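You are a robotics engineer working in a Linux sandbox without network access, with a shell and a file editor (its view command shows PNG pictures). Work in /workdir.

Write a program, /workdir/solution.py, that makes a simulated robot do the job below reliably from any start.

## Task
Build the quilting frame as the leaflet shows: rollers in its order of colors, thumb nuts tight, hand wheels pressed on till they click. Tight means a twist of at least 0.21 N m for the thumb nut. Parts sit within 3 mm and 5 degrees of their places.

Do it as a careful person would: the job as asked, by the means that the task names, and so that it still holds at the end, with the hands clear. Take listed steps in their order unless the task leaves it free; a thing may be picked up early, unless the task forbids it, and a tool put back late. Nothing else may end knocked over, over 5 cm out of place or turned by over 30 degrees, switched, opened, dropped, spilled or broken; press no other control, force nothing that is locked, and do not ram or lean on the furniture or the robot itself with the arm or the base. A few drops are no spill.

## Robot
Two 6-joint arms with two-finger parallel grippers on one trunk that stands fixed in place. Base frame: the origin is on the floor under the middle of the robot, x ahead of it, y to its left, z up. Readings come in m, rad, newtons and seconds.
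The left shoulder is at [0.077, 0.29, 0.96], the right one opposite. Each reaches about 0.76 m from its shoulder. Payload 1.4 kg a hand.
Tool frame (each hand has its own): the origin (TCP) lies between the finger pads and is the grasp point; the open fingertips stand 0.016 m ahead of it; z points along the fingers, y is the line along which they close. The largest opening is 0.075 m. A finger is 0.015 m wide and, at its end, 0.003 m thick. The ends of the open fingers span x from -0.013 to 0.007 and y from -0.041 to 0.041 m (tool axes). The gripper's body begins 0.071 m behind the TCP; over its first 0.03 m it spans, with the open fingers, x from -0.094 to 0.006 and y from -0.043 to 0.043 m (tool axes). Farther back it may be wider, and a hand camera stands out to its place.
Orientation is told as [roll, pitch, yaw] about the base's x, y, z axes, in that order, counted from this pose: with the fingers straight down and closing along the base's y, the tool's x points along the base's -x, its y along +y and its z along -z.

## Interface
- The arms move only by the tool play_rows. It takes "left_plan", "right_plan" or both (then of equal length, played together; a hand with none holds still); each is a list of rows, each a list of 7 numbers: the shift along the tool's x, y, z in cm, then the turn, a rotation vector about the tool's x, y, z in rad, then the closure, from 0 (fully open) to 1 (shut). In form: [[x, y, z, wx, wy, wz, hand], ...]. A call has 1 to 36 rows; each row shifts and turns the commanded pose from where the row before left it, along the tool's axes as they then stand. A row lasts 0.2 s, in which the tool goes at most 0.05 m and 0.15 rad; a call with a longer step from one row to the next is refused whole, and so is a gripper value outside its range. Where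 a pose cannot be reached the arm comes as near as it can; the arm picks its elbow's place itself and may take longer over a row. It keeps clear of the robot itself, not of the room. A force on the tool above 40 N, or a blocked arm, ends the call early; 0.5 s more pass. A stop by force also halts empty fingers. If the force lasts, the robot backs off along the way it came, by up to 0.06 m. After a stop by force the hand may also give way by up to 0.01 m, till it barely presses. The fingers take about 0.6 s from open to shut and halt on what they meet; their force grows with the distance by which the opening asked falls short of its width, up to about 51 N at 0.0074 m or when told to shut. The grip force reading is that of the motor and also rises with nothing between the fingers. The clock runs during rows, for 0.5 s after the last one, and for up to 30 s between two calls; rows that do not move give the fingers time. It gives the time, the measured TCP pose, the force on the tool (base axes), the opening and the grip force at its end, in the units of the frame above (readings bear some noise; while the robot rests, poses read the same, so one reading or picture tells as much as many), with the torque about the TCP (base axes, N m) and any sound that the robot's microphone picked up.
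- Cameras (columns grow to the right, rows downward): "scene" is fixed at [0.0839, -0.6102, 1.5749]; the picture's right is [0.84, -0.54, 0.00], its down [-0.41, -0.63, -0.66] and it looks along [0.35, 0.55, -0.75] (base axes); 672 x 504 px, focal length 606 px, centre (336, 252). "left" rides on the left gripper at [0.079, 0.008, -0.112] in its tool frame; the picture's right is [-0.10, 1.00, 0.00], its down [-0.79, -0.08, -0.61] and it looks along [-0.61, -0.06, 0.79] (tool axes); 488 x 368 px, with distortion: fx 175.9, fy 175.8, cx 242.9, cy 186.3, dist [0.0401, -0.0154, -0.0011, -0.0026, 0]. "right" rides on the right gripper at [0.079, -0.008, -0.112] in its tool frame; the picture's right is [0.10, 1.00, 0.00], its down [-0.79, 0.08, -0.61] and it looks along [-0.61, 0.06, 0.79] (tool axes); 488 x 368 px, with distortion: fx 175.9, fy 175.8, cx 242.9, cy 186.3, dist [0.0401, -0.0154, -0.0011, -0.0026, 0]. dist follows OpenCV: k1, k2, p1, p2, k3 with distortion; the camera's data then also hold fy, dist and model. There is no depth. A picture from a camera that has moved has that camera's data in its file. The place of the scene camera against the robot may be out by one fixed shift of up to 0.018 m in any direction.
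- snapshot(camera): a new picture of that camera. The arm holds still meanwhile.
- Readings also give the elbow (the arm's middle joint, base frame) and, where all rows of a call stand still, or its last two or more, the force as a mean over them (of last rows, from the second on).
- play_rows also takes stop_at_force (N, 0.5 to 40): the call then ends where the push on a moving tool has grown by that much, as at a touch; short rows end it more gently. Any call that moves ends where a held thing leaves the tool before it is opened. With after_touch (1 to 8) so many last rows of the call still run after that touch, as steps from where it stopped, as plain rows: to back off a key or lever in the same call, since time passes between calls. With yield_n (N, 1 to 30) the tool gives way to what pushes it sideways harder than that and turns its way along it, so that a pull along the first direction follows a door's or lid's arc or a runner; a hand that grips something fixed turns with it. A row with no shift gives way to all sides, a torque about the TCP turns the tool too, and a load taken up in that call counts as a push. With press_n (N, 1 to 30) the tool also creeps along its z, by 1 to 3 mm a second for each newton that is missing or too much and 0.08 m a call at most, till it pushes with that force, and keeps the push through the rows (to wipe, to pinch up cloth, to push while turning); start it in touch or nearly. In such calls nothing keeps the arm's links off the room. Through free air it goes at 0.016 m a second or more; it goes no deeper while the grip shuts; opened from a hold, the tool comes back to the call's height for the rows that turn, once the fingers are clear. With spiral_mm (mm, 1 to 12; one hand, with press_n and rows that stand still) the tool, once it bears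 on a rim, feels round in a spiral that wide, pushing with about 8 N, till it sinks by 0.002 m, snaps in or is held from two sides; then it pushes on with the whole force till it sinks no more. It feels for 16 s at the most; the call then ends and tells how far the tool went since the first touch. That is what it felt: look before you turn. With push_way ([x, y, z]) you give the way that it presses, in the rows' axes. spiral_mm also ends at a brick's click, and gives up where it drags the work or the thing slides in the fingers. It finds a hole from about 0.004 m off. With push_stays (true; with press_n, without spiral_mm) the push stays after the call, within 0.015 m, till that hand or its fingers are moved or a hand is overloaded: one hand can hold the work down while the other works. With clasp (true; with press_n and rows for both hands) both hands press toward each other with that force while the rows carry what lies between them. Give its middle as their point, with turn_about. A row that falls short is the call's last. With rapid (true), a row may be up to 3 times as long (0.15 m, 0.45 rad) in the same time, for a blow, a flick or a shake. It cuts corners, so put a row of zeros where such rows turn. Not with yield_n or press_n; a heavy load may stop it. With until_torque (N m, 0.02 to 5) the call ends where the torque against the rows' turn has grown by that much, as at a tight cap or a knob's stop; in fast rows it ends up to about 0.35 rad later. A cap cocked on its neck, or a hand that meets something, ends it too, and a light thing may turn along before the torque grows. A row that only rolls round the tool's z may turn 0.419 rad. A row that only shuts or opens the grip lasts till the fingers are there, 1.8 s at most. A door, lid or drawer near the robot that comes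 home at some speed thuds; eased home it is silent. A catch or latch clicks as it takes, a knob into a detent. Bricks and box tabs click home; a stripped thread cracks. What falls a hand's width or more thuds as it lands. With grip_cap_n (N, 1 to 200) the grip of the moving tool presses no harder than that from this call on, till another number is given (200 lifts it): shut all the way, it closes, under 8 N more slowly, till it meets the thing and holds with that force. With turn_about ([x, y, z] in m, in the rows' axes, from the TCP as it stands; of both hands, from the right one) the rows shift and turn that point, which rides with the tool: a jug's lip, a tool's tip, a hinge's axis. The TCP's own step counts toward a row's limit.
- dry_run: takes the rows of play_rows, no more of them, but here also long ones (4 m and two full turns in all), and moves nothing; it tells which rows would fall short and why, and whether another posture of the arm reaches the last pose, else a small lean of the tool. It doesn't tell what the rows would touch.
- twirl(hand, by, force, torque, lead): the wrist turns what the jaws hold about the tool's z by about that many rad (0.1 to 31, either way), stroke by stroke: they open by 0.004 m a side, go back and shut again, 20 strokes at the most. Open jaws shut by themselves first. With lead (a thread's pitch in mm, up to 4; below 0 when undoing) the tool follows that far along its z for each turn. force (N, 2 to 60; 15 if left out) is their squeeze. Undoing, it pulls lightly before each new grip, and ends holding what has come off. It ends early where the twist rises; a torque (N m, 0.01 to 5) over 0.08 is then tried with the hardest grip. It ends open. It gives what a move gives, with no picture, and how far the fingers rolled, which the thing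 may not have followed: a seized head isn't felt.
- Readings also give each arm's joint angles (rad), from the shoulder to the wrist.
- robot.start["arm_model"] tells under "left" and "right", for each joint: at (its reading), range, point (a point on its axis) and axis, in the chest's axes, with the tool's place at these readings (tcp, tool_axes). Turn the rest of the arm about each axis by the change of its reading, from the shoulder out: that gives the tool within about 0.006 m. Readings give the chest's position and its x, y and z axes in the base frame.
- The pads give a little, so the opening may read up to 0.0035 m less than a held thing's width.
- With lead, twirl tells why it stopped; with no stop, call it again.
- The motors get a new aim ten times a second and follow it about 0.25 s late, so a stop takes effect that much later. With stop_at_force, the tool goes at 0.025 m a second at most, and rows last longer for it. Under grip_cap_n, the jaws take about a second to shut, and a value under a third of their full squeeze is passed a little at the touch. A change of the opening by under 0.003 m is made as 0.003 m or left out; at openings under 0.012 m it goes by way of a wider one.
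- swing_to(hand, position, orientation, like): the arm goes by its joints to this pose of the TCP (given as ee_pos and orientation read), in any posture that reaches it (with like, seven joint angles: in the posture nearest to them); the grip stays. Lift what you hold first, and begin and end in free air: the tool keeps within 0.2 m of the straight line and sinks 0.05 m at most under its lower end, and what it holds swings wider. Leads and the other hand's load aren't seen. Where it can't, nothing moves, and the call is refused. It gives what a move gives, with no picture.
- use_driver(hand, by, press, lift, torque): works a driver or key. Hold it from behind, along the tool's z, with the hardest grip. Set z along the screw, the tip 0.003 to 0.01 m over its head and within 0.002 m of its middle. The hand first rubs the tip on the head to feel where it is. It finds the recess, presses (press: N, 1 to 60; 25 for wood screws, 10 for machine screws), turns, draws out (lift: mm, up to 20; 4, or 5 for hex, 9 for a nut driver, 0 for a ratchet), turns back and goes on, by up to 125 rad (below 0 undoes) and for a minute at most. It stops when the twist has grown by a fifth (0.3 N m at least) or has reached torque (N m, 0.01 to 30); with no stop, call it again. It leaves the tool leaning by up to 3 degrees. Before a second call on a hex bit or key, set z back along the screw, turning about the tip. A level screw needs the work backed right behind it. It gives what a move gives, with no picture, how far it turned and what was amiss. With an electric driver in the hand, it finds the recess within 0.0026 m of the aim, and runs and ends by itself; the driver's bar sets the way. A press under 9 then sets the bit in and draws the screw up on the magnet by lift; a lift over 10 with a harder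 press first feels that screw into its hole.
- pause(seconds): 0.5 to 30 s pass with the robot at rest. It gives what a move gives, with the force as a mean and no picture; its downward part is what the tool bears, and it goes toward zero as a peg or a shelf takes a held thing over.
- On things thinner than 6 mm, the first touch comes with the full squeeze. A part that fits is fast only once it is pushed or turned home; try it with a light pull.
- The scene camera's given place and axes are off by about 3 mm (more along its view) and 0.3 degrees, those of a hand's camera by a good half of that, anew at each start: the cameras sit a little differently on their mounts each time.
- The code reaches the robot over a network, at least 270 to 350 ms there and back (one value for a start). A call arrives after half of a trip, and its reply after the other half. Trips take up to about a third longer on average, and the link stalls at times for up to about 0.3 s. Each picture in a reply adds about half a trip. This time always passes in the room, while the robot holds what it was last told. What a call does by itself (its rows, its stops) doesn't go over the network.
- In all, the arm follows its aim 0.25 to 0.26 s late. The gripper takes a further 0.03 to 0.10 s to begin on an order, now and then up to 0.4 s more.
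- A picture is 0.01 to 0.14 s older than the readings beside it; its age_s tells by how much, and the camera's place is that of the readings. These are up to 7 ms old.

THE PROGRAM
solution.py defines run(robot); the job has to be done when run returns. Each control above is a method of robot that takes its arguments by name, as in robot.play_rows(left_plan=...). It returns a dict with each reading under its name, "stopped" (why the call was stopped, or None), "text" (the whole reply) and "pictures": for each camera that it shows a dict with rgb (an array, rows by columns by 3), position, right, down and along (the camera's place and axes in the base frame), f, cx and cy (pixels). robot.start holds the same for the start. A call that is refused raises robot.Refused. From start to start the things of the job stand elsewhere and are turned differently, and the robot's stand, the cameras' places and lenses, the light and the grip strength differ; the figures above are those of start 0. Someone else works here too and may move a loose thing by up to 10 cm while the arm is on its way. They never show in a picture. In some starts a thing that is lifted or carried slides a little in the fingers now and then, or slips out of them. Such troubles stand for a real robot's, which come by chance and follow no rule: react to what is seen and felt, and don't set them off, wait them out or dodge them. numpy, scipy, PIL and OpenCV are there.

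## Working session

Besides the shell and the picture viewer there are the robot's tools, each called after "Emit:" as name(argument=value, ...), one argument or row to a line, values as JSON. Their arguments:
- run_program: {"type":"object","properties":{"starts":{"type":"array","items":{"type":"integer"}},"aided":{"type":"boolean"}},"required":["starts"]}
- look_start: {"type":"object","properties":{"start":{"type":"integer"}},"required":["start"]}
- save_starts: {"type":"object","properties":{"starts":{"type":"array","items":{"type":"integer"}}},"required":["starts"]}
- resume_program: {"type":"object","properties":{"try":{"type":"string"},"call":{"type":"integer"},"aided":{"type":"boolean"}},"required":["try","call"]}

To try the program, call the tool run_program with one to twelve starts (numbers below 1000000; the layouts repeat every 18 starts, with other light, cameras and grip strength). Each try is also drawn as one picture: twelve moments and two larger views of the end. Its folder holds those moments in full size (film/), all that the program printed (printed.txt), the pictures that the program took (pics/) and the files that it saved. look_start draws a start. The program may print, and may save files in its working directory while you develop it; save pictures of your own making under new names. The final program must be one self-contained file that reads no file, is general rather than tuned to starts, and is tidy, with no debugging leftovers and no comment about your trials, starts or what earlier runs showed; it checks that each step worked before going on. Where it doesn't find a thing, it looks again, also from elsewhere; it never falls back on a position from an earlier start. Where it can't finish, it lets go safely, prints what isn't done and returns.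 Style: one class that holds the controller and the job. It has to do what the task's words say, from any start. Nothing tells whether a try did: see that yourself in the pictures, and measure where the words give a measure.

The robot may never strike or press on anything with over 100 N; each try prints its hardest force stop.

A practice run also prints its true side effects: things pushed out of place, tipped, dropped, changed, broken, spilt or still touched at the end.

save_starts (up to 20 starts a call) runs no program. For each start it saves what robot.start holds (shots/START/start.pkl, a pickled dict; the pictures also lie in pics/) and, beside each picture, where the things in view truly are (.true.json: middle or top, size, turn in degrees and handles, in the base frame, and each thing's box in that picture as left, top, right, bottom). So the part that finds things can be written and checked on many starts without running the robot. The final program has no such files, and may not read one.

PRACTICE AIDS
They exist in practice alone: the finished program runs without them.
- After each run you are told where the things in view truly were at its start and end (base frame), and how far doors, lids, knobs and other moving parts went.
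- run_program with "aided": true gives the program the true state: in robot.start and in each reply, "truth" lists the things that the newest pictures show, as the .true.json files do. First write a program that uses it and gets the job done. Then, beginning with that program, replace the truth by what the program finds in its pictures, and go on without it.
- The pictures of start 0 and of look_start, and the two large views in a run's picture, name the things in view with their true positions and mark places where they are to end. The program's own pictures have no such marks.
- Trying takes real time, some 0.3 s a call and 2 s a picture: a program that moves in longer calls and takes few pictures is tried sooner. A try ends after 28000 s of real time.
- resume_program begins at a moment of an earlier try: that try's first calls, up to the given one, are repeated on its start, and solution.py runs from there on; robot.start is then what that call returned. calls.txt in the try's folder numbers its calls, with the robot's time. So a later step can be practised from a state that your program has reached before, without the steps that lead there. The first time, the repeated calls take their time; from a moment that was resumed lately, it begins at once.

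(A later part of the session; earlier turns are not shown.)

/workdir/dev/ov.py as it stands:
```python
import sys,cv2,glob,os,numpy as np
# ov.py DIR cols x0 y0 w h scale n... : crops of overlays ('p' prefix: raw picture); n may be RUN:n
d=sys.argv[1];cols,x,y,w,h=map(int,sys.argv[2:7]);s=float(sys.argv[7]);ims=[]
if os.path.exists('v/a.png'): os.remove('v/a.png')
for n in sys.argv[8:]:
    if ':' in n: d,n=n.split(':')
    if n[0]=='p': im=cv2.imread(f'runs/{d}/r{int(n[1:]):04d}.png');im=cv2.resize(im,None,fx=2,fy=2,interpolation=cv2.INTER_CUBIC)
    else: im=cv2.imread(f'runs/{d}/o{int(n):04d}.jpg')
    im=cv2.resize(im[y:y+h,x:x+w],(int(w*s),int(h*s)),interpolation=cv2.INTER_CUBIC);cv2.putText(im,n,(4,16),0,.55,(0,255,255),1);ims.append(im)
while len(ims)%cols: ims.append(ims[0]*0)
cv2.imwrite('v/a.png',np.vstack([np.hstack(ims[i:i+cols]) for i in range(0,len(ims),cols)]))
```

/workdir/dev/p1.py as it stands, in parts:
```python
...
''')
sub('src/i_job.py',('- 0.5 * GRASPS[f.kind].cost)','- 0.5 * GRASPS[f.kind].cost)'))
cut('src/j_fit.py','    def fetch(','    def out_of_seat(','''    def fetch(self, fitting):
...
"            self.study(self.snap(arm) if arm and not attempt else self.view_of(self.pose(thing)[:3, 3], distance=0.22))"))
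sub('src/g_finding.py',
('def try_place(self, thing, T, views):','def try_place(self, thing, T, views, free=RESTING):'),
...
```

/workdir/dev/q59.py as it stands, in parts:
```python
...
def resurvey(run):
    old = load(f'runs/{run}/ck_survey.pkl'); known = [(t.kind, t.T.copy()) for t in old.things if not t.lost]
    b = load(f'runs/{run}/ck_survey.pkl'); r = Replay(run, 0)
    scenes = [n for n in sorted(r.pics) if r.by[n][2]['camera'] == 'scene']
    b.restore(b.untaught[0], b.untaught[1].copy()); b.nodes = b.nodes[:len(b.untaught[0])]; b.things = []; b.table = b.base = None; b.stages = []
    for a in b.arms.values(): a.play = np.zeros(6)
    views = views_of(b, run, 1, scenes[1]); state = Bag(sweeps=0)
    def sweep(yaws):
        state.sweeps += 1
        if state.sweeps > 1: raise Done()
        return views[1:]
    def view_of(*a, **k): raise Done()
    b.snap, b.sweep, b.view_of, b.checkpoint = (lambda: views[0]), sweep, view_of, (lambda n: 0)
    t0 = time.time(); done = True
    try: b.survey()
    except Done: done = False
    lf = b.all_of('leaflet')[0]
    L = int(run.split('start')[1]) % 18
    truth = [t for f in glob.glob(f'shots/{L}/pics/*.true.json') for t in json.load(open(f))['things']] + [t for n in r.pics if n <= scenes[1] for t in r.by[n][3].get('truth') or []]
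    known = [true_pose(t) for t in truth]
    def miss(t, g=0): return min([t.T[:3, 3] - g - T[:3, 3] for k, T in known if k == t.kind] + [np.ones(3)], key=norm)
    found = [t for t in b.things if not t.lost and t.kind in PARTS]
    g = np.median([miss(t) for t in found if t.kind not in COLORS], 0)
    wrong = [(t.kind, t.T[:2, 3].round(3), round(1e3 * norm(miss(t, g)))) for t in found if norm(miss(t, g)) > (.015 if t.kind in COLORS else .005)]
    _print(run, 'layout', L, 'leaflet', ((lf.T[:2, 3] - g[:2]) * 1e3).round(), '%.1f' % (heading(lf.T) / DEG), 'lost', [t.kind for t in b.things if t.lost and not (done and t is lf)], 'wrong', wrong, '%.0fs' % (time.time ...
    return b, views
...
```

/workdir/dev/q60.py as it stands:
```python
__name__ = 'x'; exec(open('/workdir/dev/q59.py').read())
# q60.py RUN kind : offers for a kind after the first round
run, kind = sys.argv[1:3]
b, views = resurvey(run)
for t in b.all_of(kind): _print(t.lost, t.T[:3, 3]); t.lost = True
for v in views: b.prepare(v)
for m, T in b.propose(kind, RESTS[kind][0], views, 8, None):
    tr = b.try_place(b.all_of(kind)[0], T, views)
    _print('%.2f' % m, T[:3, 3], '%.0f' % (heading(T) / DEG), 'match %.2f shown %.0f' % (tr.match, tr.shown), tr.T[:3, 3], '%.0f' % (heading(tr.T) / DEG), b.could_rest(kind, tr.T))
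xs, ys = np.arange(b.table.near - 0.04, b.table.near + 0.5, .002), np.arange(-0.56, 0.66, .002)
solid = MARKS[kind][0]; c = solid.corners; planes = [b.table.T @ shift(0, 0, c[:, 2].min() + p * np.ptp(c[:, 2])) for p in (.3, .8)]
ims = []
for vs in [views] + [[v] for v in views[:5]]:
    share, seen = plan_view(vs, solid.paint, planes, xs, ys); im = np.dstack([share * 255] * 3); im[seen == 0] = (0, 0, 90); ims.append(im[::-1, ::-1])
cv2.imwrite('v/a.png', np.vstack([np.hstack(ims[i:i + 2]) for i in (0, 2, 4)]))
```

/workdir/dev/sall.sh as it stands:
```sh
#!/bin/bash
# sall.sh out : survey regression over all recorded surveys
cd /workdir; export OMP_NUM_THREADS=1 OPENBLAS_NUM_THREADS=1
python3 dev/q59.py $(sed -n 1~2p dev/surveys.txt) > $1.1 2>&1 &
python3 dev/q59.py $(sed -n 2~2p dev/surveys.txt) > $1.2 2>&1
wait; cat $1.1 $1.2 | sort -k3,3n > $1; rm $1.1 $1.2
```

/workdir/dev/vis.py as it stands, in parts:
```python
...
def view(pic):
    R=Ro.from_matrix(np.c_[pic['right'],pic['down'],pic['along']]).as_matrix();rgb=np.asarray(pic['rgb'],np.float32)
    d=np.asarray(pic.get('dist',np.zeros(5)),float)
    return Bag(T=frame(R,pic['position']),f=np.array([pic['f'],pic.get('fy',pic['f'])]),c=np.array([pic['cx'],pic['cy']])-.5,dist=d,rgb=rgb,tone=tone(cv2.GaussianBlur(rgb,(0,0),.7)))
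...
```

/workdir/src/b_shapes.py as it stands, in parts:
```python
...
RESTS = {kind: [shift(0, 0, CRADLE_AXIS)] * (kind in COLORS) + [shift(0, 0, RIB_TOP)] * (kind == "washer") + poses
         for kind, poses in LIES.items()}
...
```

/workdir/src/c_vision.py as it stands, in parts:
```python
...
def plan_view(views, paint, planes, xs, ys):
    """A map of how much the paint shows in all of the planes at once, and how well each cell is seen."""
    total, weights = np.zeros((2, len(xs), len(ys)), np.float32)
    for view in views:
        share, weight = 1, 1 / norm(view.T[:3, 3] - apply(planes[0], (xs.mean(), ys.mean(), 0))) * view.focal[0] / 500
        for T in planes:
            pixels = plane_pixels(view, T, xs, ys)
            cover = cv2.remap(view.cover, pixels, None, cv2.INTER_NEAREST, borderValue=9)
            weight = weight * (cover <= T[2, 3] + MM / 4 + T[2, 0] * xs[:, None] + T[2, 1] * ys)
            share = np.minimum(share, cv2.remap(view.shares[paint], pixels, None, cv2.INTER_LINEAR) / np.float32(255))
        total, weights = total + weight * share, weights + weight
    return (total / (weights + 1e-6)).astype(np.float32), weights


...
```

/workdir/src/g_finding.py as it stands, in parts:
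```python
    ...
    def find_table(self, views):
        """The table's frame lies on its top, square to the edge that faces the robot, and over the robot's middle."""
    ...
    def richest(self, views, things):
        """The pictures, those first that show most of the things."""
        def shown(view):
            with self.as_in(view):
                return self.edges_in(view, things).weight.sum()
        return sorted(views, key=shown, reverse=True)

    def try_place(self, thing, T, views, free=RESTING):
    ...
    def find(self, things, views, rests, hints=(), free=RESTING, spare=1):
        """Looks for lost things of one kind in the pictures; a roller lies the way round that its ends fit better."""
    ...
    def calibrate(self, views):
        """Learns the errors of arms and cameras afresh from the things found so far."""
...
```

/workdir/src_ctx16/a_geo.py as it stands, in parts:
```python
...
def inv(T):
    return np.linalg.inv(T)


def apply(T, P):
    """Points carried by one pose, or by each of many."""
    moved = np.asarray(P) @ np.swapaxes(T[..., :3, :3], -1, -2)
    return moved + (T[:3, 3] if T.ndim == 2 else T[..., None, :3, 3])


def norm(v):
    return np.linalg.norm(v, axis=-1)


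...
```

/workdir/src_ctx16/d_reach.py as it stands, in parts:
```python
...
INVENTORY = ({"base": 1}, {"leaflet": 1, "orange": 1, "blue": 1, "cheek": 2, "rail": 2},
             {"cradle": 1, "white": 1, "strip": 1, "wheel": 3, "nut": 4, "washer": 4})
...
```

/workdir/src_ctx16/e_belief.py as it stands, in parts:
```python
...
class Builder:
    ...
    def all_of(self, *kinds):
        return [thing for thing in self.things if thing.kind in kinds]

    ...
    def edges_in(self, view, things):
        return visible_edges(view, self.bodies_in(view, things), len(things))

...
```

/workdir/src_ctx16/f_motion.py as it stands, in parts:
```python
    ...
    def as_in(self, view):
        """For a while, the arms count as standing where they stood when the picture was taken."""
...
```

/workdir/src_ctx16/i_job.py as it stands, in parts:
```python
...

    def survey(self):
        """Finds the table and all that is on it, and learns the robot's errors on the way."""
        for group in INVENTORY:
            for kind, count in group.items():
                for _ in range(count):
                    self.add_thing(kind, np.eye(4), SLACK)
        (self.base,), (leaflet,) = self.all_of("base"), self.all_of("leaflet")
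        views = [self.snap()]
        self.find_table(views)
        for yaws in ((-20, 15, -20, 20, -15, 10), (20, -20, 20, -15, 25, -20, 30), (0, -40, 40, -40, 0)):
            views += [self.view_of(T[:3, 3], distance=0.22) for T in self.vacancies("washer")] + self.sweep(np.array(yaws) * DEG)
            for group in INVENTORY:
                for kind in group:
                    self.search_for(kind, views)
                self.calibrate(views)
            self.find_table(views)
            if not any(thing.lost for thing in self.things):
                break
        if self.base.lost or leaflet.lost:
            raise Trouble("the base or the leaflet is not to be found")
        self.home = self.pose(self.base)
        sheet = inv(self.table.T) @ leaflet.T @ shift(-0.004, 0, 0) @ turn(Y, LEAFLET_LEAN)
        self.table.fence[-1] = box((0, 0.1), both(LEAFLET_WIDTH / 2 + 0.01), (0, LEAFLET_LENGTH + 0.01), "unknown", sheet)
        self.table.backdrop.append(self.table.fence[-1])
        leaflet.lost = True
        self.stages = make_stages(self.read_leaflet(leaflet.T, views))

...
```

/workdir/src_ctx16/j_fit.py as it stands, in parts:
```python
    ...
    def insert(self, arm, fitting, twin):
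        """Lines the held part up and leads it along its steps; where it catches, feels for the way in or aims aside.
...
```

```bash
cd /workdir && cut -c1-220 v/s1.txt | sed -E 's/^0[0-9]+_start//; s/array//g'
```

```text
54 layout 0 leaflet [696. -19.] 0.6 lost ['wheel'] wrong [('nut', ([ 0.684, -0.327]), 173), ('nut', ([ 0.72 , -0.407]), 178)] 21s
72 layout 0 leaflet [696. -18.] 0.6 lost [] wrong [('nut', ([ 0.685, -0.312]), 229), ('nut', ([ 0.721, -0.393]), 239), ('nut', ([ 0.542, -0.414]), 58)] 20s
90 layout 0 leaflet [698. -19.] 0.6 lost [] wrong [('nut', ([ 0.683, -0.316]), 228), ('nut', ([ 0.719, -0.396]), 238), ('nut', ([ 0.54 , -0.418]), 58)] 29s
108 layout 0 leaflet [694. -17.] 0.6 lost [] wrong [('wheel', ([0.418, 0.33 ]), 6), ('nut', ([ 0.683, -0.315]), 229), ('nut', ([ 0.54 , -0.416]), 59), ('nut', ([ 0.719, -0.395]), 239)] 27s
37 layout 1 leaflet [693. -79.] -1.2 lost [] wrong [('nut', ([ 0.49 , -0.417]), 65), ('nut', ([ 0.741, -0.397]), 313), ('nut', ([ 0.546, -0.436]), 124)] 20s
55 layout 1 leaflet [693. -79.] -1.1 lost [] wrong [('nut', ([ 0.734, -0.396]), 252), ('nut', ([ 0.54 , -0.436]), 61)] 24s
73 layout 1 leaflet [691. -78.] -1.1 lost [] wrong [('nut', ([ 0.5  , -0.416]), 64), ('nut', ([ 0.751, -0.397]), 313), ('nut', ([ 0.556, -0.436]), 124)] 21s
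91 layout 1 leaflet [690. -78.] -1.0 lost [] wrong [('nut', ([ 0.756, -0.397]), 199)] 26s
109 layout 1 leaflet [686. -77.] -0.7 lost [] wrong [('nut', ([ 0.56 , -0.435]), 125), ('nut', ([ 0.755, -0.395]), 314), ('nut', ([ 0.503, -0.416]), 66)] 22s
56 layout 2 leaflet [689. -76.] -0.1 lost ['wheel'] wrong [('nut', ([ 0.694, -0.397]), 104)] 23s
74 layout 2 leaflet [689. -77.] -0.3 lost [] wrong [('nut', ([ 0.693, -0.395]), 245), ('nut', ([ 0.535, -0.42 ]), 85), ('nut', ([ 0.589, -0.411]), 139)] 21s
110 layout 2 leaflet [687. -77.] -0.6 lost [] wrong [('rail', ([ 0.539, -0.37 ]), 7), ('rail', ([ 0.594, -0.32 ]), 6), ('nut', ([ 0.533, -0.425]), 6), ('nut', ([ 0.691, -0.4  ]), 154), ('nut'
39 layout 3 leaflet [692. -77.] -0.3 lost [] wrong [('nut', ([ 0.74 , -0.385]), 233), ('nut', ([ 0.717, -0.433]), 204)] 19s
57 layout 3 leaflet [690. -75.] -0.3 lost [] wrong [('nut', ([ 0.743, -0.382]), 52)] 28s
75 layout 3 leaflet [691. -76.] -0.3 lost ['nut'] wrong [('nut', ([ 0.72 , -0.422]), 204), ('nut', ([ 0.744, -0.374]), 233)] 19s
93 layout 3 leaflet [690. -74.] 0.2 lost [] wrong [('nut', ([ 0.518, -0.421]), 110), ('nut', ([ 0.748, -0.367]), 343), ('nut', ([ 0.725, -0.416]), 317)] 30s
40 layout 4 leaflet [692. -76.] -0.2 lost [] wrong [('nut', ([ 0.514, -0.417]), 71), ('nut', ([ 0.579, -0.424]), 136), ('nut', ([ 0.776, -0.42 ]), 333)] 22s
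58 layout 4 leaflet [690. -77.] -0.4 lost [] wrong [('nut', ([ 0.513, -0.42 ]), 69), ('nut', ([ 0.776, -0.423]), 331), ('nut', ([ 0.578, -0.426]), 133)] 26s
76 layout 4 leaflet [688. -75.] -0.2 lost [] wrong [('nut', ([ 0.578, -0.423]), 64), ('nut', ([ 0.776, -0.419]), 262)] 27s
94 layout 4 leaflet [686. -76.] -0.2 lost ['cheek', 'wheel'] wrong [('nut', ([ 0.511, -0.415]), 69), ('nut', ([ 0.773, -0.418]), 331), ('nut', ([ 0.576, -0.421]), 134)] 29s
112 layout 4 leaflet [686. -75.] 0.2 lost [] wrong [('nut', ([ 0.515, -0.418]), 72), ('nut', ([ 0.58 , -0.425]), 137), ('nut', ([ 0.778, -0.421]), 335)] 18s
41 layout 5 leaflet [694. -54.] 0.5 lost [] wrong [('nut', ([ 0.513, -0.416]), 109), ('nut', ([ 0.585, -0.428]), 182), ('nut', ([ 0.729, -0.401]), 323)] 20s
59 layout 5 leaflet [694. -55.] 0.2 lost ['cheek'] wrong [('nut', ([ 0.736, -0.401]), 321), ('nut', ([ 0.592, -0.427]), 180), ('nut', ([ 0.52 , -0.414]), 107)] 28s
77 layout 5 leaflet [698. -55.] 0.6 lost [] wrong [('nut', ([ 0.594, -0.424]), 72), ('nut', ([ 0.739, -0.396]), 216)] 22s
95 layout 5 leaflet [698. -55.] 0.6 lost ['nut'] wrong [('nut', ([ 0.596, -0.421]), 73), ('nut', ([ 0.74 , -0.394]), 217)] 28s
113 layout 5 leaflet [698. -55.] 0.6 lost [] wrong [('nut', ([ 0.515, -0.416]), 110), ('nut', ([ 0.731, -0.401]), 324), ('nut', ([ 0.586, -0.428]), 183)] 20s
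42 layout 6 leaflet [685. -75.] -0.0 lost [] wrong [('nut', ([ 0.477, -0.421]), 74), ('nut', ([ 0.538, -0.445]), 138), ('nut', ([ 0.753, -0.345]), 333)] 22s
60 layout 6 leaflet [686. -74.] 0.5 lost [] wrong [('nut', ([ 0.475, -0.391]), 77), ('nut', ([ 0.748, -0.313]), 335), ('nut', ([ 0.536, -0.415]), 141)] 25s
78 layout 6 leaflet [691. -75.] -0.0 lost ['wheel', 'wheel', 'nut', 'washer'] wrong [('nut', ([ 0.479, -0.406]), 75), ('nut', ([ 0.54, -0.43]), 139), ('nut', ([ 0.753, -0.33 ]), 335)] 21s
96 layout 6 leaflet [689. -77.] -0.4 lost ['nut'] wrong [('nut', ([ 0.533, -0.446]), 62), ('nut', ([ 0.747, -0.347]), 282)] 29s
114 layout 6 leaflet [687. -75.] -0.1 lost ['cheek'] wrong [('nut', ([ 0.752, -0.314]), 336), ('nut', ([ 0.478, -0.393]), 77), ('nut', ([ 0.539, -0.416]), 141)] 19s
43 layout 7 leaflet [690. -73.] -0.9 lost [] wrong [('nut', ([ 0.698, -0.401]), 174), ('nut', ([ 0.615, -0.423]), 91)] 20s
61 layout 7 leaflet [689. -75.] -0.2 lost ['wheel'] wrong [('nut', ([ 0.7  , -0.391]), 172), ('nut', ([ 0.619, -0.414]), 90)] 23s
79 layout 7 leaflet [688. -76.] -0.4 lost [] wrong [('nut', ([ 0.619, -0.429]), 87), ('nut', ([ 0.701, -0.406]), 169)] 24s
97 layout 7 leaflet [690. -76.] 0.0 lost ['wheel'] wrong [('nut', ([ 0.702, -0.392]), 173), ('nut', ([ 0.62 , -0.415]), 91)] 25s
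115 layout 7 leaflet [688. -76.] -0.3 lost ['wheel'] wrong [('nut', ([ 0.616, -0.42 ]), 88), ('nut', ([ 0.698, -0.397]), 170)] 19s
62 layout 8 leaflet [695. -68.] -1.2 lost ['strip', 'nut', 'washer', 'washer', 'washer', 'washer'] wrong [('rail', ([ 0.458, -0.309]), 27), ('nut', ([ 0.726, -0.404]), 130), ('nut', ([ 0.576, -0.3
80 layout 8 leaflet [692. -68.] -1.2 lost [] wrong [('nut', ([ 0.642, -0.303]), 192), ('nut', ([ 0.724, -0.405]), 250), ('nut', ([ 0.574, -0.396]), 100)] 27s
98 layout 8 leaflet [688. -67.] -0.7 lost [] wrong [('nut', ([ 0.726, -0.402]), 253), ('nut', ([ 0.643, -0.3  ]), 194), ('nut', ([ 0.575, -0.394]), 103)] 20s
45 layout 9 leaflet [683. -89.] -0.1 lost [] wrong [('nut', ([ 0.515, -0.353]), 110), ('nut', ([ 0.554, -0.435]), 143)] 22s
63 layout 9 leaflet [685. -89.] 0.1 lost [] wrong [('nut', ([ 0.513, -0.354]), 112), ('nut', ([ 0.552, -0.436]), 147), ('nut', ([ 0.403, -0.311]), 88)] 25s
81 layout 9 leaflet [683. -89.] -0.0 lost [] wrong [('nut', ([ 0.556, -0.438]), 145), ('nut', ([ 0.518, -0.355]), 112), ('nut', ([ 0.408, -0.313]), 88)] 25s
99 layout 9 leaflet [682. -89.] -0.0 lost [] wrong [('nut', ([ 0.555, -0.438]), 144), ('nut', ([ 0.516, -0.356]), 111)] 25s
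64 layout 10 leaflet [689. -76.] -0.3 lost ['washer'] wrong [('nut', ([ 0.505, -0.419]), 73), ('nut', ([ 0.732, -0.355]), 306), ('nut', ([ 0.578, -0.415]), 146)] 24s
82 layout 10 leaflet [690. -75.] -0.1 lost ['washer'] wrong [('nut', ([ 0.736, -0.356]), 234), ('nut', ([ 0.582, -0.416]), 72)] 29s
118 layout 10 leaflet [686. -76.] -0.5 lost ['washer'] wrong [('rail', ([ 0.578, -0.381]), 5), ('nut', ([ 0.504, -0.428]), 71), ('nut', ([ 0.576, -0.425]), 143), ('nut', ([ 0.73 , -0.365]), 3
83 layout 11 leaflet [ 468. -513.] -45.9 lost [] wrong [('nut', ([ 0.277, -0.784]), 78)] 22s
101 layout 11 leaflet [ 470. -514.] -46.1 lost [] wrong [('nut', ([ 0.281, -0.789]), 79)] 27s
119 layout 11 leaflet [ 468. -515.] -46.4 lost ['washer'] wrong [('washer', ([ 0.659, -0.014]), 5), ('washer', ([ 0.742, -0.088]), 7)] 17s
66 layout 12 leaflet [695. -73.] 0.0 lost [] wrong [('nut', ([ 0.497, -0.41 ]), 64), ('nut', ([ 0.557, -0.416]), 118), ('nut', ([ 0.711, -0.409]), 266)] 27s
84 layout 12 leaflet [696. -72.] 0.4 lost [] wrong [('nut', ([ 0.559, -0.416]), 61), ('nut', ([ 0.713, -0.409]), 215)] 28s
102 layout 12 leaflet [695. -74.] 0.3 lost [] wrong [('nut', ([ 0.712, -0.406]), 267), ('nut', ([ 0.557, -0.413]), 119), ('nut', ([ 0.498, -0.407]), 65)] 23s
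85 layout 13 leaflet [691. -76.] 0.0 lost [] wrong [('nut', ([ 0.703, -0.38 ]), 284), ('nut', ([ 0.645, -0.41 ]), 223), ('nut', ([ 0.54 , -0.432]), 120)] 29s
121 layout 13 leaflet [691. -76.] 0.0 lost [] wrong [('nut', ([ 0.702, -0.381]), 171), ('nut', ([ 0.644, -0.411]), 106)] 19s
86 layout 14 leaflet [692. -75.] 0.2 lost ['nut'] wrong [('nut', ([ 0.554, -0.4  ]), 66), ('nut', ([ 0.604, -0.429]), 121)] 26s
122 layout 14 leaflet [686. -72.] 0.5 lost ['cheek'] wrong [('nut', ([ 0.539, -0.387]), 124), ('nut', ([ 0.59 , -0.415]), 177), ('nut', ([ 0.475, -0.384]), 59)] 19s
51 layout 15 leaflet [689. -74.] 0.3 lost ['wheel'] wrong [('nut', ([ 0.646, -0.402]), 188), ('nut', ([ 0.708, -0.331]), 267), ('nut', ([ 0.544, -0.394]), 90)] 21s
87 layout 15 leaflet [692. -75.] 0.0 lost [] wrong [('nut', ([ 0.647, -0.404]), 103), ('nut', ([ 0.71 , -0.333]), 177)] 29s
52 layout 16 leaflet [686. -76.] 0.2 lost [] wrong [('nut', ([ 0.509, -0.434]), 71), ('nut', ([ 0.718, -0.432]), 279), ('nut', ([ 0.577, -0.409]), 138)] 24s
88 layout 16 leaflet [686. -76.] 0.0 lost [] wrong [('nut', ([ 0.711, -0.436]), 208), ('nut', ([ 0.569, -0.414]), 70)] 28s
124 layout 16 leaflet [700. -60.] 0.6 lost [] wrong [('nut', ([ 0.722, -0.43 ]), 144)] 19s
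53 layout 17 leaflet [686. -76.] -0.3 lost [] wrong [('nut', ([ 0.537, -0.424]), 57), ('nut', ([ 0.6  , -0.429]), 120), ('nut', ([ 0.751, -0.423]), 270)] 20s
89 layout 17 leaflet [688. -75.] -0.1 lost [] wrong [('nut', ([ 0.601, -0.426]), 62), ('nut', ([ 0.751, -0.42 ]), 212)] 28s
125 layout 17 leaflet [689. -76.] -0.2 lost [] wrong [('nut', ([ 0.604, -0.427]), 61), ('nut', ([ 0.754, -0.42 ]), 210)] 18s
```

```bash
cd /workdir && python3 - <<'E'
s=open('dev/q59.py').read()
s=s.replace("else .005)]","else .005) and not (t.kind == 'nut' and norm(miss(t, g)) > .04)]")
open('dev/q59.py','w').write(s)
E
export OMP_NUM_THREADS=1; (python3 dev/q60.py 034_start114 cheek; cp v/a.png v/b1.png; python3 dev/q60.py 034_start122 cheek; ) 2>/dev/null > v/t1.txt & (python3 dev/q60.py 030_start94 cheek;  python3 dev/q60.py 028_start59 cheek) 2>/dev/null > v/t2.txt; wait; cat v/t1.txt v/t2.txt; python3 dev/q60.py 034_start114 cheek >/dev/null 2>&1
```

```text
034_start114 layout 6 leaflet [687. -75.] -0.1 lost ['cheek'] wrong [] 18s
False [ 0.508 -0.176  0.74 ]
True [0. 0. 0.]
0.23 [ 0.507 -0.17   0.74 ] 6 match 0.66 shown 510 [ 0.508 -0.175  0.74 ] 1 True
0.18 [ 0.447 -0.197  0.74 ] 51 match 0.07 shown 345 [ 0.447 -0.197  0.74 ] 51 True
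0.17 [ 0.504 -0.233  0.74 ] 9 match 0.69 shown 499 [ 0.507 -0.238  0.74 ] 8 True
0.17 [ 0.504 -0.203  0.74 ] 156 match 0.20 shown 547 [ 0.504 -0.203  0.74 ] 156 True
0.16 [ 0.423 -0.158  0.74 ] 84 match 0.13 shown 381 [ 0.423 -0.158  0.74 ] 84 True
0.15 [ 0.453 -0.155  0.74 ] 66 match 0.03 shown 345 [ 0.453 -0.155  0.74 ] 66 True
0.15 [ 0.465 -0.209  0.74 ] 33 match 0.08 shown 459 [ 0.465 -0.209  0.74 ] 33 True
0.14 [ 0.531 -0.191  0.74 ] 168 match 0.14 shown 535 [ 0.531 -0.191  0.74 ] 168 True
034_start122 layout 14 leaflet [686. -72.] 0.5 lost ['cheek'] wrong [] 17s
False [ 0.535 -0.191  0.74 ]
True [0. 0. 0.]
0.37 [ 0.54  -0.194  0.74 ] 6 match 0.63 shown 486 [ 0.536 -0.191  0.74 ] 5 True
0.25 [ 0.561 -0.242  0.74 ] 0 match 0.51 shown 441 [ 0.556 -0.237  0.74 ] 0 True
0.20 [ 0.45  -0.203  0.74 ] 6 match 0.35 shown 364 [ 0.448 -0.2    0.74 ] 5 True
0.20 [ 0.63  -0.188  0.74 ] 3 match 0.34 shown 311 [ 0.644 -0.181  0.74 ] 5 True
0.18 [ 0.534 -0.221  0.74 ] 165 match 0.10 shown 468 [ 0.534 -0.221  0.74 ] 165 True
0.15 [ 0.651 -0.239  0.74 ] 0 match 0.24 shown 290 [ 0.651 -0.236  0.74 ] 0 True
0.15 [ 0.591 -0.215  0.74 ] 159 match 0.08 shown 415 [ 0.591 -0.215  0.74 ] 159 True
0.15 [ 0.471 -0.242  0.74 ] 0 match 0.25 shown 364 [ 0.472 -0.238  0.74 ] 1 True
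030_start94 layout 4 leaflet [686. -76.] -0.2 lost ['cheek', 'wheel'] wrong [] 18s
False [ 0.518 -0.234  0.74 ]
True [0. 0. 0.]
0.27 [ 0.523 -0.222  0.74 ] 2 match 0.59 shown 468 [ 0.518 -0.233  0.74 ] -0 True
0.18 [ 0.514 -0.201  0.74 ] 20 match 0.08 shown 395 [ 0.514 -0.201  0.74 ] 20 True
0.16 [ 0.43 -0.23  0.74] 5 match 0.30 shown 400 [ 0.43  -0.233  0.74 ] 0 True
0.16 [ 0.613 -0.202  0.74 ] 20 match 0.13 shown 420 [ 0.613 -0.202  0.74 ] 20 True
0.15 [ 0.506 -0.183  0.74 ] 32 match 0.08 shown 433 [ 0.506 -0.183  0.74 ] 32 True
0.14 [ 0.598 -0.241  0.74 ] 44 match 0.08 shown 430 [ 0.598 -0.241  0.74 ] 44 True
0.13 [ 0.523 -0.243  0.74 ] 164 match 0.05 shown 462 [ 0.523 -0.243  0.74 ] 164 True
0.13 [ 0.602 -0.178  0.74 ] 2 match 0.33 shown 436 [ 0.612 -0.188  0.74 ] -0 True
028_start59 layout 5 leaflet [694. -55.] 0.2 lost ['cheek'] wrong [] 18s
False [ 0.508 -0.173  0.74 ]
True [0. 0. 0.]
0.19 [ 0.584 -0.231  0.74 ] 167 match 0.33 shown 492 [ 0.578 -0.229  0.74 ] 173 True
0.19 [ 0.507 -0.17   0.74 ] -1 match 0.58 shown 474 [ 0.508 -0.173  0.74 ] -2 True
0.19 [ 0.62  -0.208  0.74 ] 137 match 0.07 shown 425 [ 0.62  -0.208  0.74 ] 137 True
0.16 [ 0.582 -0.204  0.74 ] 152 match 0.10 shown 492 [ 0.582 -0.204  0.74 ] 152 True
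0.16 [ 0.498 -0.2    0.74 ] 155 match 0.12 shown 461 [ 0.498 -0.2    0.74 ] 155 True
0.13 [ 0.686 -0.239  0.74 ] 2 match 0.19 shown 259 [ 0.686 -0.239  0.74 ] 2 True
0.13 [ 0.63  -0.187  0.74 ] 119 match 0.04 shown 401 [ 0.63  -0.187  0.74 ] 119 True
0.12 [ 0.588 -0.36   0.74 ] 173 match 0.29 shown 382 [ 0.591 -0.359  0.74 ] 174 False
```

View /workdir/v/a.png

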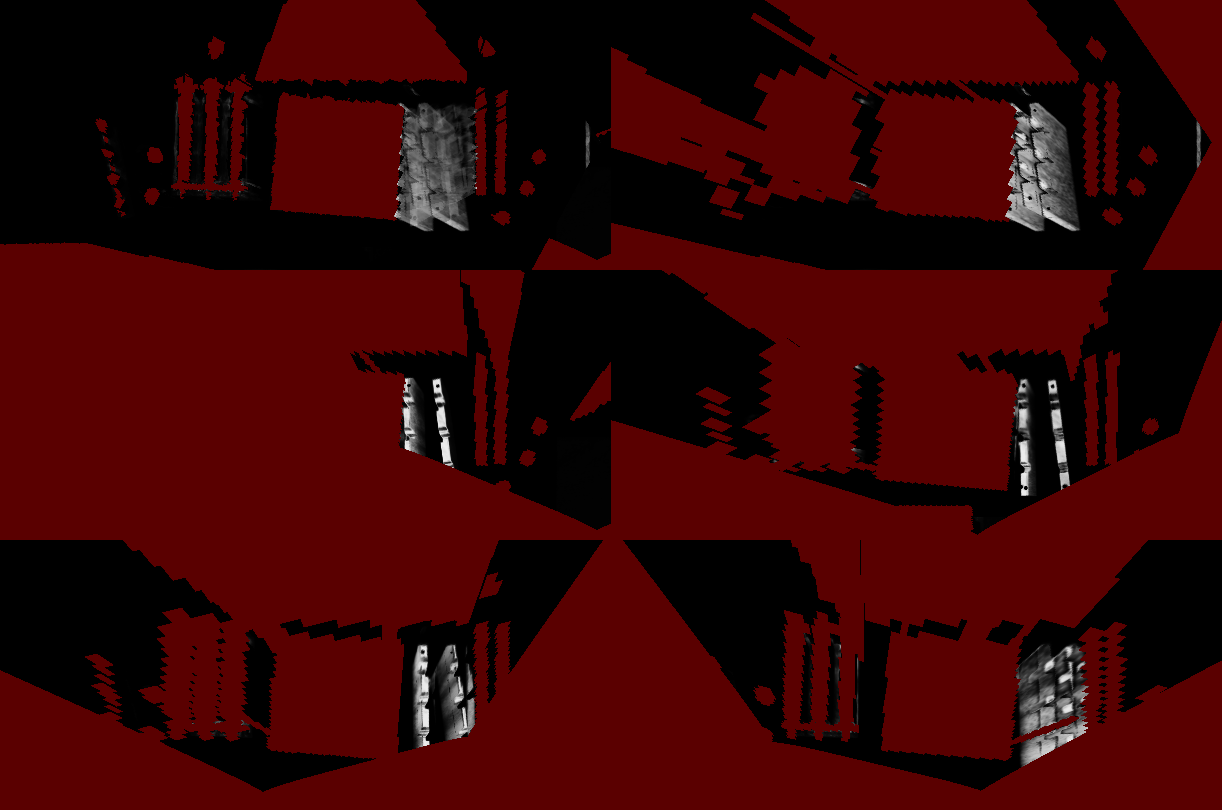

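```bash
cd /workdir && python3 - <<'E'
import sys; sys.path.insert(0,'dev'); from ed import *
sub('src/c_vision.py', ('''        share, weight = 1, 1 / norm(view.T[:3, 3] - apply(planes[0], (xs.mean(), ys.mean(), 0))) * view.focal[0] / 500
''','''        x, y, z = apply(inv(planes[0]), view.T[:3, 3])
        share, weight = 1, view.focal[0] ** 2 * z / ((xs[:, None] - x) ** 2 + (ys - y) ** 2 + z ** 2) ** 1.5
'''), ('''total + weight * share, weights + weight
    return (total / (weights + 1e-6)).astype(np.float32), weights''','''total + weight * np.sqrt(share), weights + weight
    return np.float32(total / (weights + 1e-6)) ** 2, weights'''))
E
cp dev/surveys.txt dev/surveys_all.txt; grep -E "start(114|122|94|59|62|78|75|95|96|86|124|64|82|118|119|54|56|61|97|115|51|110)$" dev/surveys_all.txt > dev/surveys.txt; dev/sall.sh v/s2.txt;  cut -c1-220 v/s2.txt | sed -E 's/^0[0-9]+_start//; s/array//g'
```

```text
54 layout 0 leaflet [696. -19.] 0.7 lost ['wheel'] wrong [] 27s
56 layout 2 leaflet [689. -75.] -0.0 lost ['wheel'] wrong [] 20s
110 layout 2 leaflet [687. -77.] -0.6 lost [] wrong [('rail', ([ 0.539, -0.37 ]), 7), ('rail', ([ 0.594, -0.32 ]), 5), ('nut', ([ 0.533, -0.425]), 6), ('nut', ([ 0.445, -0.423]), 6)] 27s
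75 layout 3 leaflet [690. -77.] -0.4 lost ['nut'] wrong [] 25s
94 layout 4 leaflet [687. -76.] -0.0 lost ['wheel'] wrong [] 26s
59 layout 5 leaflet [696. -54.] 0.4 lost ['washer'] wrong [] 24s
95 layout 5 leaflet [698. -55.] 0.6 lost ['nut'] wrong [] 27s
78 layout 6 leaflet [690. -75.] 0.0 lost ['wheel', 'nut', 'washer'] wrong [] 26s
96 layout 6 leaflet [691. -76.] -0.3 lost ['nut'] wrong [] 26s
114 layout 6 leaflet [687. -75.] -0.2 lost [] wrong [('washer', ([0.603, 0.446]), 6)] 27s
61 layout 7 leaflet [690. -75.] -0.1 lost ['wheel', 'washer'] wrong [] 26s
97 layout 7 leaflet [691. -76.] 0.1 lost ['wheel'] wrong [] 27s
115 layout 7 leaflet [689. -75.] -0.1 lost ['wheel'] wrong [] 27s
62 layout 8 leaflet [692. -67.] -1.1 lost [] wrong [('rail', ([ 0.499, -0.35 ]), 44), ('rail', ([ 0.466, -0.309]), 18)] 27s
64 layout 10 leaflet [689. -76.] -0.3 lost [] wrong [] 27s
82 layout 10 leaflet [690. -75.] -0.1 lost ['washer'] wrong [] 27s
118 layout 10 leaflet [687. -76.] -0.3 lost ['washer'] wrong [] 27s
119 layout 11 leaflet [ 467. -515.] -46.6 lost [] wrong [('wheel', ([ 0.763, -0.238]), 5), ('washer', ([ 0.702, -0.053]), 9), ('washer', ([ 0.661, -0.016]), 8), ('washer', ([ 0.74 , -0.094]),
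86 layout 14 leaflet [691. -76.] 0.0 lost ['cheek', 'nut'] wrong [] 22s
122 layout 14 leaflet [686. -73.] 0.3 lost ['cheek', 'cheek'] wrong [] 26s
51 layout 15 leaflet [689. -74.] 0.3 lost ['wheel'] wrong [('washer', ([0.608, 0.514]), 5)] 27s
124 layout 16 leaflet [699. -61.] 0.5 lost [] wrong [] 28s
```

```bash
cd /workdir && export OMP_NUM_THREADS=1; (python3 dev/q60.py 028_start62 rail; cp v/a.png v/b1.png; python3 dev/q60.py 029_start75 nut; ) 2>/dev/null > v/t1.txt & (sleep 5; python3 dev/q60.py 034_start122 cheek; cp v/a.png v/b2.png; python3 dev/q60.py 030_start95 nut) 2>/dev/null > v/t2.txt; wait; cat v/t1.txt v/t2.txt; python3 dev/ov.py 028_start62 2 0 0 976 736 0.7 4 6 8 034_start122:4 034_start122:6 034_start122:8
```

```text
028_start62 layout 8 leaflet [692. -67.] -1.1 lost [] wrong [('rail', array([ 0.499, -0.35 ]), 44), ('rail', array([ 0.466, -0.309]), 18)] 28s
False [ 0.499 -0.35   0.74 ]
False [ 0.466 -0.309  0.74 ]
0.49 [ 0.558 -0.351  0.74 ] -1 match 0.90 shown 334 [ 0.558 -0.35   0.74 ] 1 True
0.37 [ 0.481 -0.308  0.74 ] -1 match 0.83 shown 237 [ 0.481 -0.309  0.74 ] -0 True
0.29 [ 0.468 -0.35   0.74 ] -1 match 0.63 shown 252 [ 0.469 -0.35   0.74 ] 1 True
0.28 [ 0.571 -0.31   0.74 ] -1 match 0.52 shown 282 [ 0.571 -0.309  0.74 ] -0 True
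0.27 [ 0.648 -0.35   0.74 ] -1 match 0.53 shown 283 [ 0.647 -0.347  0.74 ] 1 True
0.19 [ 0.544 -0.33   0.74 ] 164 match 0.10 shown 285 [ 0.544 -0.33   0.74 ] 164 True
029_start75 layout 3 leaflet [690. -77.] -0.4 lost ['nut'] wrong [] 28s
False [ 0.72  -0.422  0.74 ]
False [ 0.744 -0.374  0.74 ]
False [ 0.514 -0.426  0.74 ]
True [0. 0. 0.]
0.71 [ 0.513 -0.425  0.74 ] -1 match 0.58 shown 73 [ 0.514 -0.426  0.74 ] -1 True
0.63 [ 0.72  -0.421  0.74 ] -1 match 0.66 shown 69 [ 0.72  -0.422  0.74 ] -1 True
0.62 [ 0.744 -0.374  0.74 ] -1 match 0.65 shown 59 [ 0.744 -0.374  0.74 ] -1 True
0.32 [0.865 0.151 0.74 ] -1 match 0.07 shown 44 [0.865 0.151 0.74 ] -1 True
0.31 [ 0.45 -0.2   0.74] -1 match 0.10 shown 47 [ 0.45 -0.2   0.74] -1 True
0.30 [0.809 0.149 0.74 ] -1 match 0.06 shown 46 [0.809 0.149 0.74 ] -1 True
0.30 [0.833 0.149 0.74 ] -1 match 0.01 shown 41 [0.833 0.149 0.74 ] -1 True
0.29 [ 0.412 -0.419  0.74 ] -1 match 0.41 shown 18 [ 0.406 -0.421  0.74 ] -1 True
034_start122 layout 14 leaflet [686. -73.] 0.3 lost ['cheek', 'cheek'] wrong [] 27s
True [0. 0. 0.]
True [0. 0. 0.]
0.30 [ 0.54 -0.2   0.74] 6 match 0.63 shown 486 [ 0.535 -0.199  0.74 ] 5 True
0.21 [ 0.561 -0.248  0.74 ] 0 match 0.51 shown 438 [ 0.556 -0.245  0.74 ] 0 True
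0.17 [ 0.45  -0.209  0.74 ] 6 match 0.36 shown 369 [ 0.449 -0.207  0.74 ] 5 True
0.17 [ 0.63  -0.194  0.74 ] 3 match 0.29 shown 365 [ 0.63  -0.194  0.74 ] 3 True
0.15 [ 0.651 -0.248  0.74 ] 0 match 0.25 shown 287 [ 0.65  -0.244  0.74 ] 0 True
0.13 [ 0.51 -0.29  0.74] 0 match 0.33 shown 343 [ 0.511 -0.274  0.74 ] 1 True
0.12 [ 0.573 -0.332  0.74 ] 0 match 0.27 shown 356 [ 0.576 -0.333  0.74 ] 1 False
0.12 [ 0.537 -0.227  0.74 ] 165 match 0.12 shown 492 [ 0.537 -0.227  0.74 ] 165 True
030_start95 layout 5 leaflet [698. -55.] 0.6 lost ['nut'] wrong [] 30s
False [ 0.596 -0.421  0.74 ]
False [ 0.74  -0.394  0.74 ]
False [ 0.524 -0.409  0.74 ]
True [0. 0. 0.]
0.72 [ 0.525 -0.408  0.74 ] 0 match 0.58 shown 86 [ 0.524 -0.409  0.74 ] -0 True
0.71 [ 0.595 -0.422  0.74 ] 0 match 0.63 shown 84 [ 0.596 -0.421  0.74 ] -0 True
0.65 [ 0.741 -0.394  0.74 ] 0 match 0.66 shown 66 [ 0.741 -0.394  0.74 ] -0 True
0.35 [ 0.423 -0.386  0.74 ] 0 match 0.52 shown 13 [ 0.418 -0.387  0.74 ] -0 True
0.33 [ 0.555 -0.196  0.74 ] 0 match 0.04 shown 33 [ 0.555 -0.196  0.74 ] 0 True
0.30 [ 0.593 -0.2    0.74 ] 0 match 0.11 shown 36 [ 0.593 -0.2    0.74 ] 0 True
0.30 [0.847 0.182 0.74 ] 0 match 0.11 shown 43 [0.847 0.182 0.74 ] 0 True
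0.28 [0.397 0.616 0.74 ] 0 match 0.00 shown 41 [0.397 0.616 0.74 ] 0 True
```

View /workdir/v/a.png

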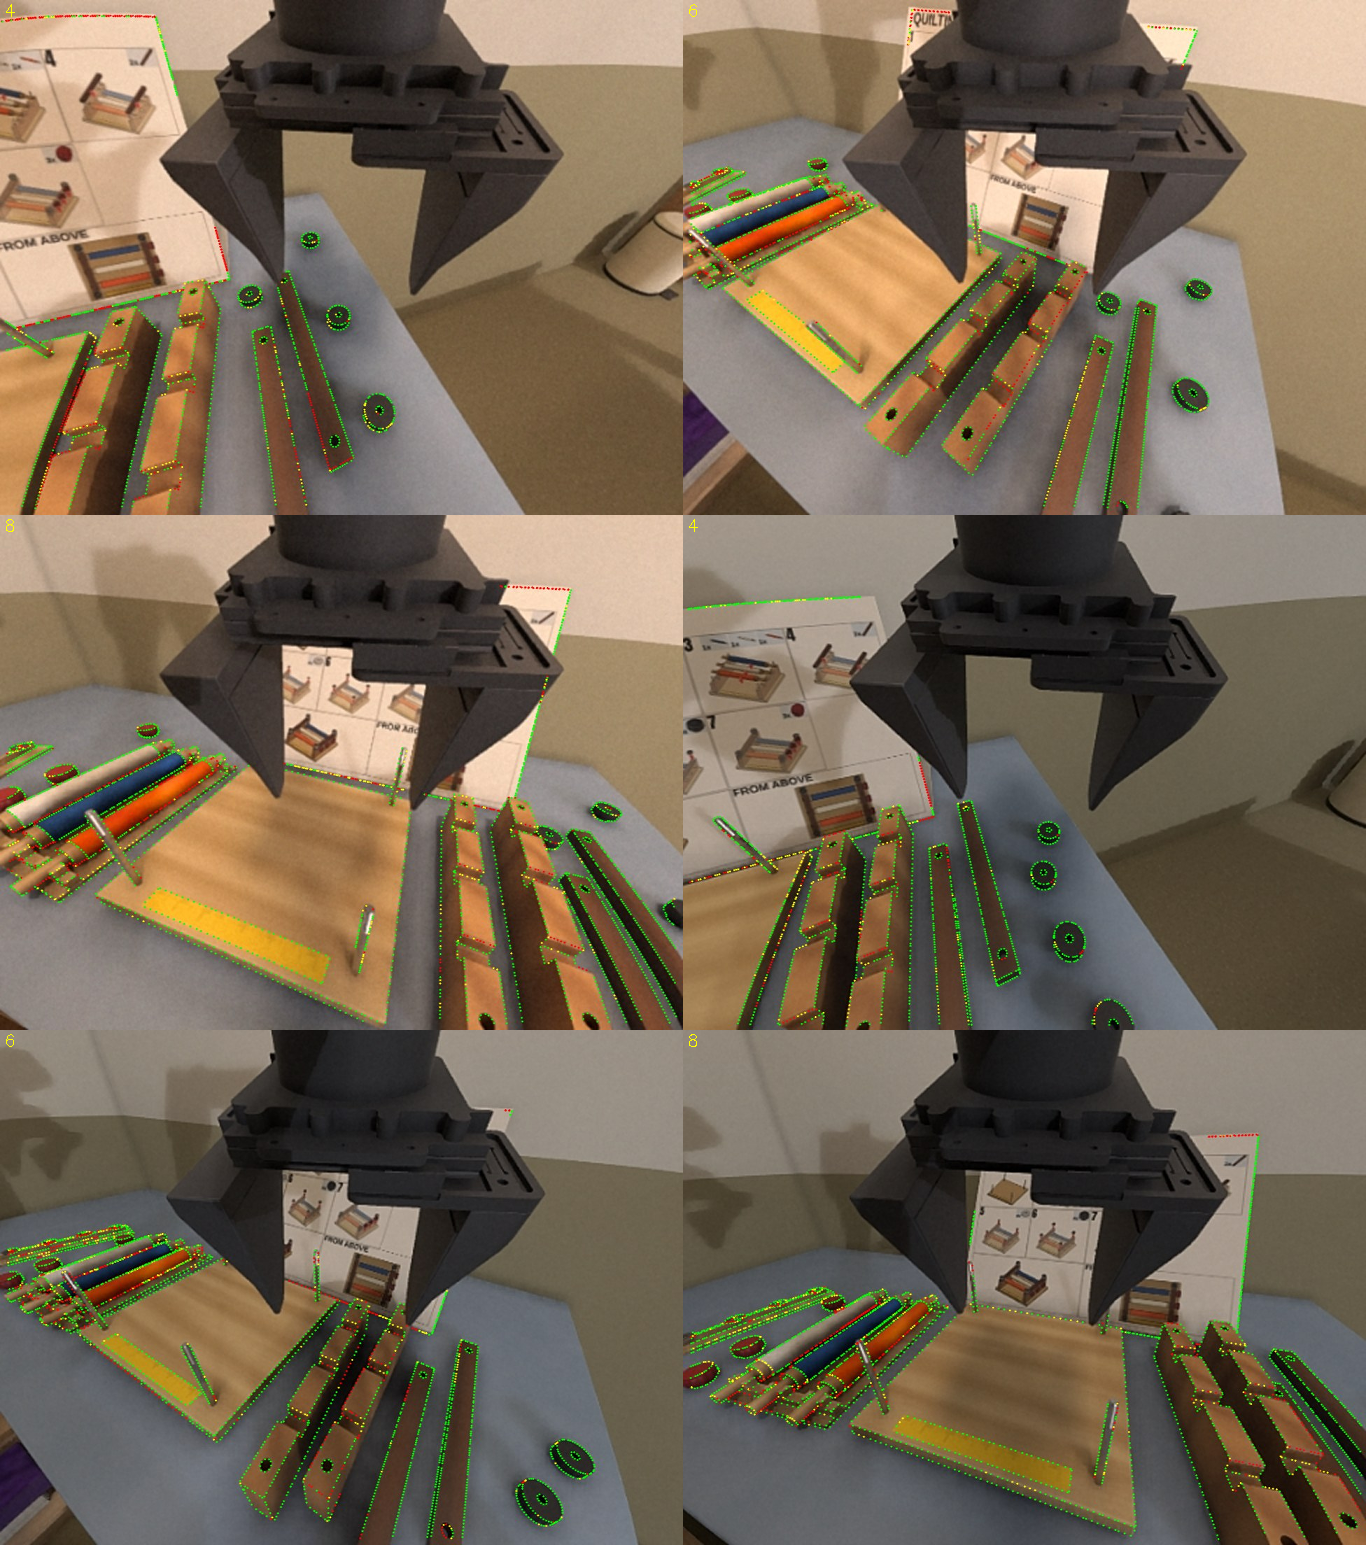

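```bash
cd /workdir && python3 - <<'E'
import sys; sys.path.insert(0,'dev'); from ed import *
sub('src/g_finding.py', ('''        """The pictures, those first that show most of the things."""
        def shown(view):
            with self.as_in(view):
                return self.edges_in(view, things).weight.sum()
        return sorted(views, key=shown, reverse=True)
''','''        """The pictures, those first that show most of the things; of the fixed camera's, the best one is enough."""
        def shown(view):
            with self.as_in(view):
                return self.edges_in(view, things).weight.sum()

        views = sorted(views, key=shown, reverse=True)
        return [view for i, view in enumerate(views) if view.arm or all(earlier.arm for earlier in views[:i])]
'''))
sub('src/i_job.py', ('''    def survey(self):''','''    def review(self, kind, views):
        """Seeks the things of a kind afresh, once the cameras are well known; their old places stay on offer.

        The fixed camera mistakes the leaflet's distance, so the hands' pictures alone settle that.
        """
        things = self.all_of(kind)
        places = [thing.T for thing in things if not thing.lost]
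        for thing in things:
            thing.lost = True
        self.find(things, [view for view in views if view.arm or kind != "leaflet"], [(RESTS[kind][0], None)], places)

    def survey(self):'''),
('''                self.calibrate(views)
            self.find_table(views)
''','''                self.calibrate(views)
            for kind in INVENTORY[1]:
                self.review(kind, views)
            self.calibrate(views)
            self.find_table(views)
'''))
E
dev/sall.sh v/s2.txt;  cut -c1-220 v/s2.txt | sed -E 's/^0[0-9]+_start//; s/array//g'
```

```text
54 layout 0 leaflet [693. -19.] 0.2 lost ['wheel'] wrong [] 45s
56 layout 2 leaflet [688. -75.] 0.0 lost ['wheel'] wrong [] 41s
110 layout 2 leaflet [684. -77.] -0.4 lost ['wheel'] wrong [('cheek', ([ 0.556, -0.251]), 6), ('cheek', ([ 0.537, -0.196]), 5), ('rail', ([ 0.538, -0.371]), 7), ('rail', ([ 0.593, -0.321]), 7
75 layout 3 leaflet [691. -77.] -0.4 lost ['nut'] wrong [] 39s
94 layout 4 leaflet [686. -76.] -0.1 lost ['wheel'] wrong [] 41s
59 layout 5 leaflet [691. -54.] 0.6 lost ['washer'] wrong [] 44s
95 layout 5 leaflet [698. -55.] 0.7 lost [] wrong [] 40s
78 layout 6 leaflet [687. -74.] 0.3 lost ['nut'] wrong [] 42s
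96 layout 6 leaflet [685. -84.] 0.1 lost ['nut'] wrong [] 38s
114 layout 6 leaflet [688. -75.] -0.0 lost [] wrong [('washer', ([0.604, 0.446]), 6)] 39s
61 layout 7 leaflet [688. -74.] -0.2 lost ['wheel', 'washer'] wrong [] 41s
97 layout 7 leaflet [690. -75.] 0.2 lost ['wheel'] wrong [] 41s
115 layout 7 leaflet [689. -75.] -0.1 lost ['wheel'] wrong [] 39s
62 layout 8 leaflet [689. -66.] -1.1 lost ['strip', 'washer', 'washer', 'washer', 'washer'] wrong [('rail', ([ 0.504, -0.35 ]), 46), ('rail', ([ 0.465, -0.309]), 18)] 41s
64 layout 10 leaflet [687. -76.] -0.4 lost ['wheel'] wrong [] 41s
82 layout 10 leaflet [689. -75.] -0.1 lost ['washer'] wrong [] 41s
118 layout 10 leaflet [686. -76.] -0.3 lost ['wheel', 'washer'] wrong [] 41s
119 layout 11 leaflet [ 467. -515.] -46.6 lost [] wrong [('wheel', ([ 0.762, -0.239]), 5), ('washer', ([ 0.702, -0.054]), 9), ('washer', ([0.619, 0.015]), 6), ('washer', ([ 0.661, -0.016]), 9
86 layout 14 leaflet [691. -75.] -0.1 lost ['nut'] wrong [] 39s
122 layout 14 leaflet [686. -75.] 0.5 lost [] wrong [] 37s
51 layout 15 leaflet [688. -74.] 0.2 lost ['wheel'] wrong [] 48s
124 layout 16 leaflet [688. -75.] -0.2 lost [] wrong [] 41s
```

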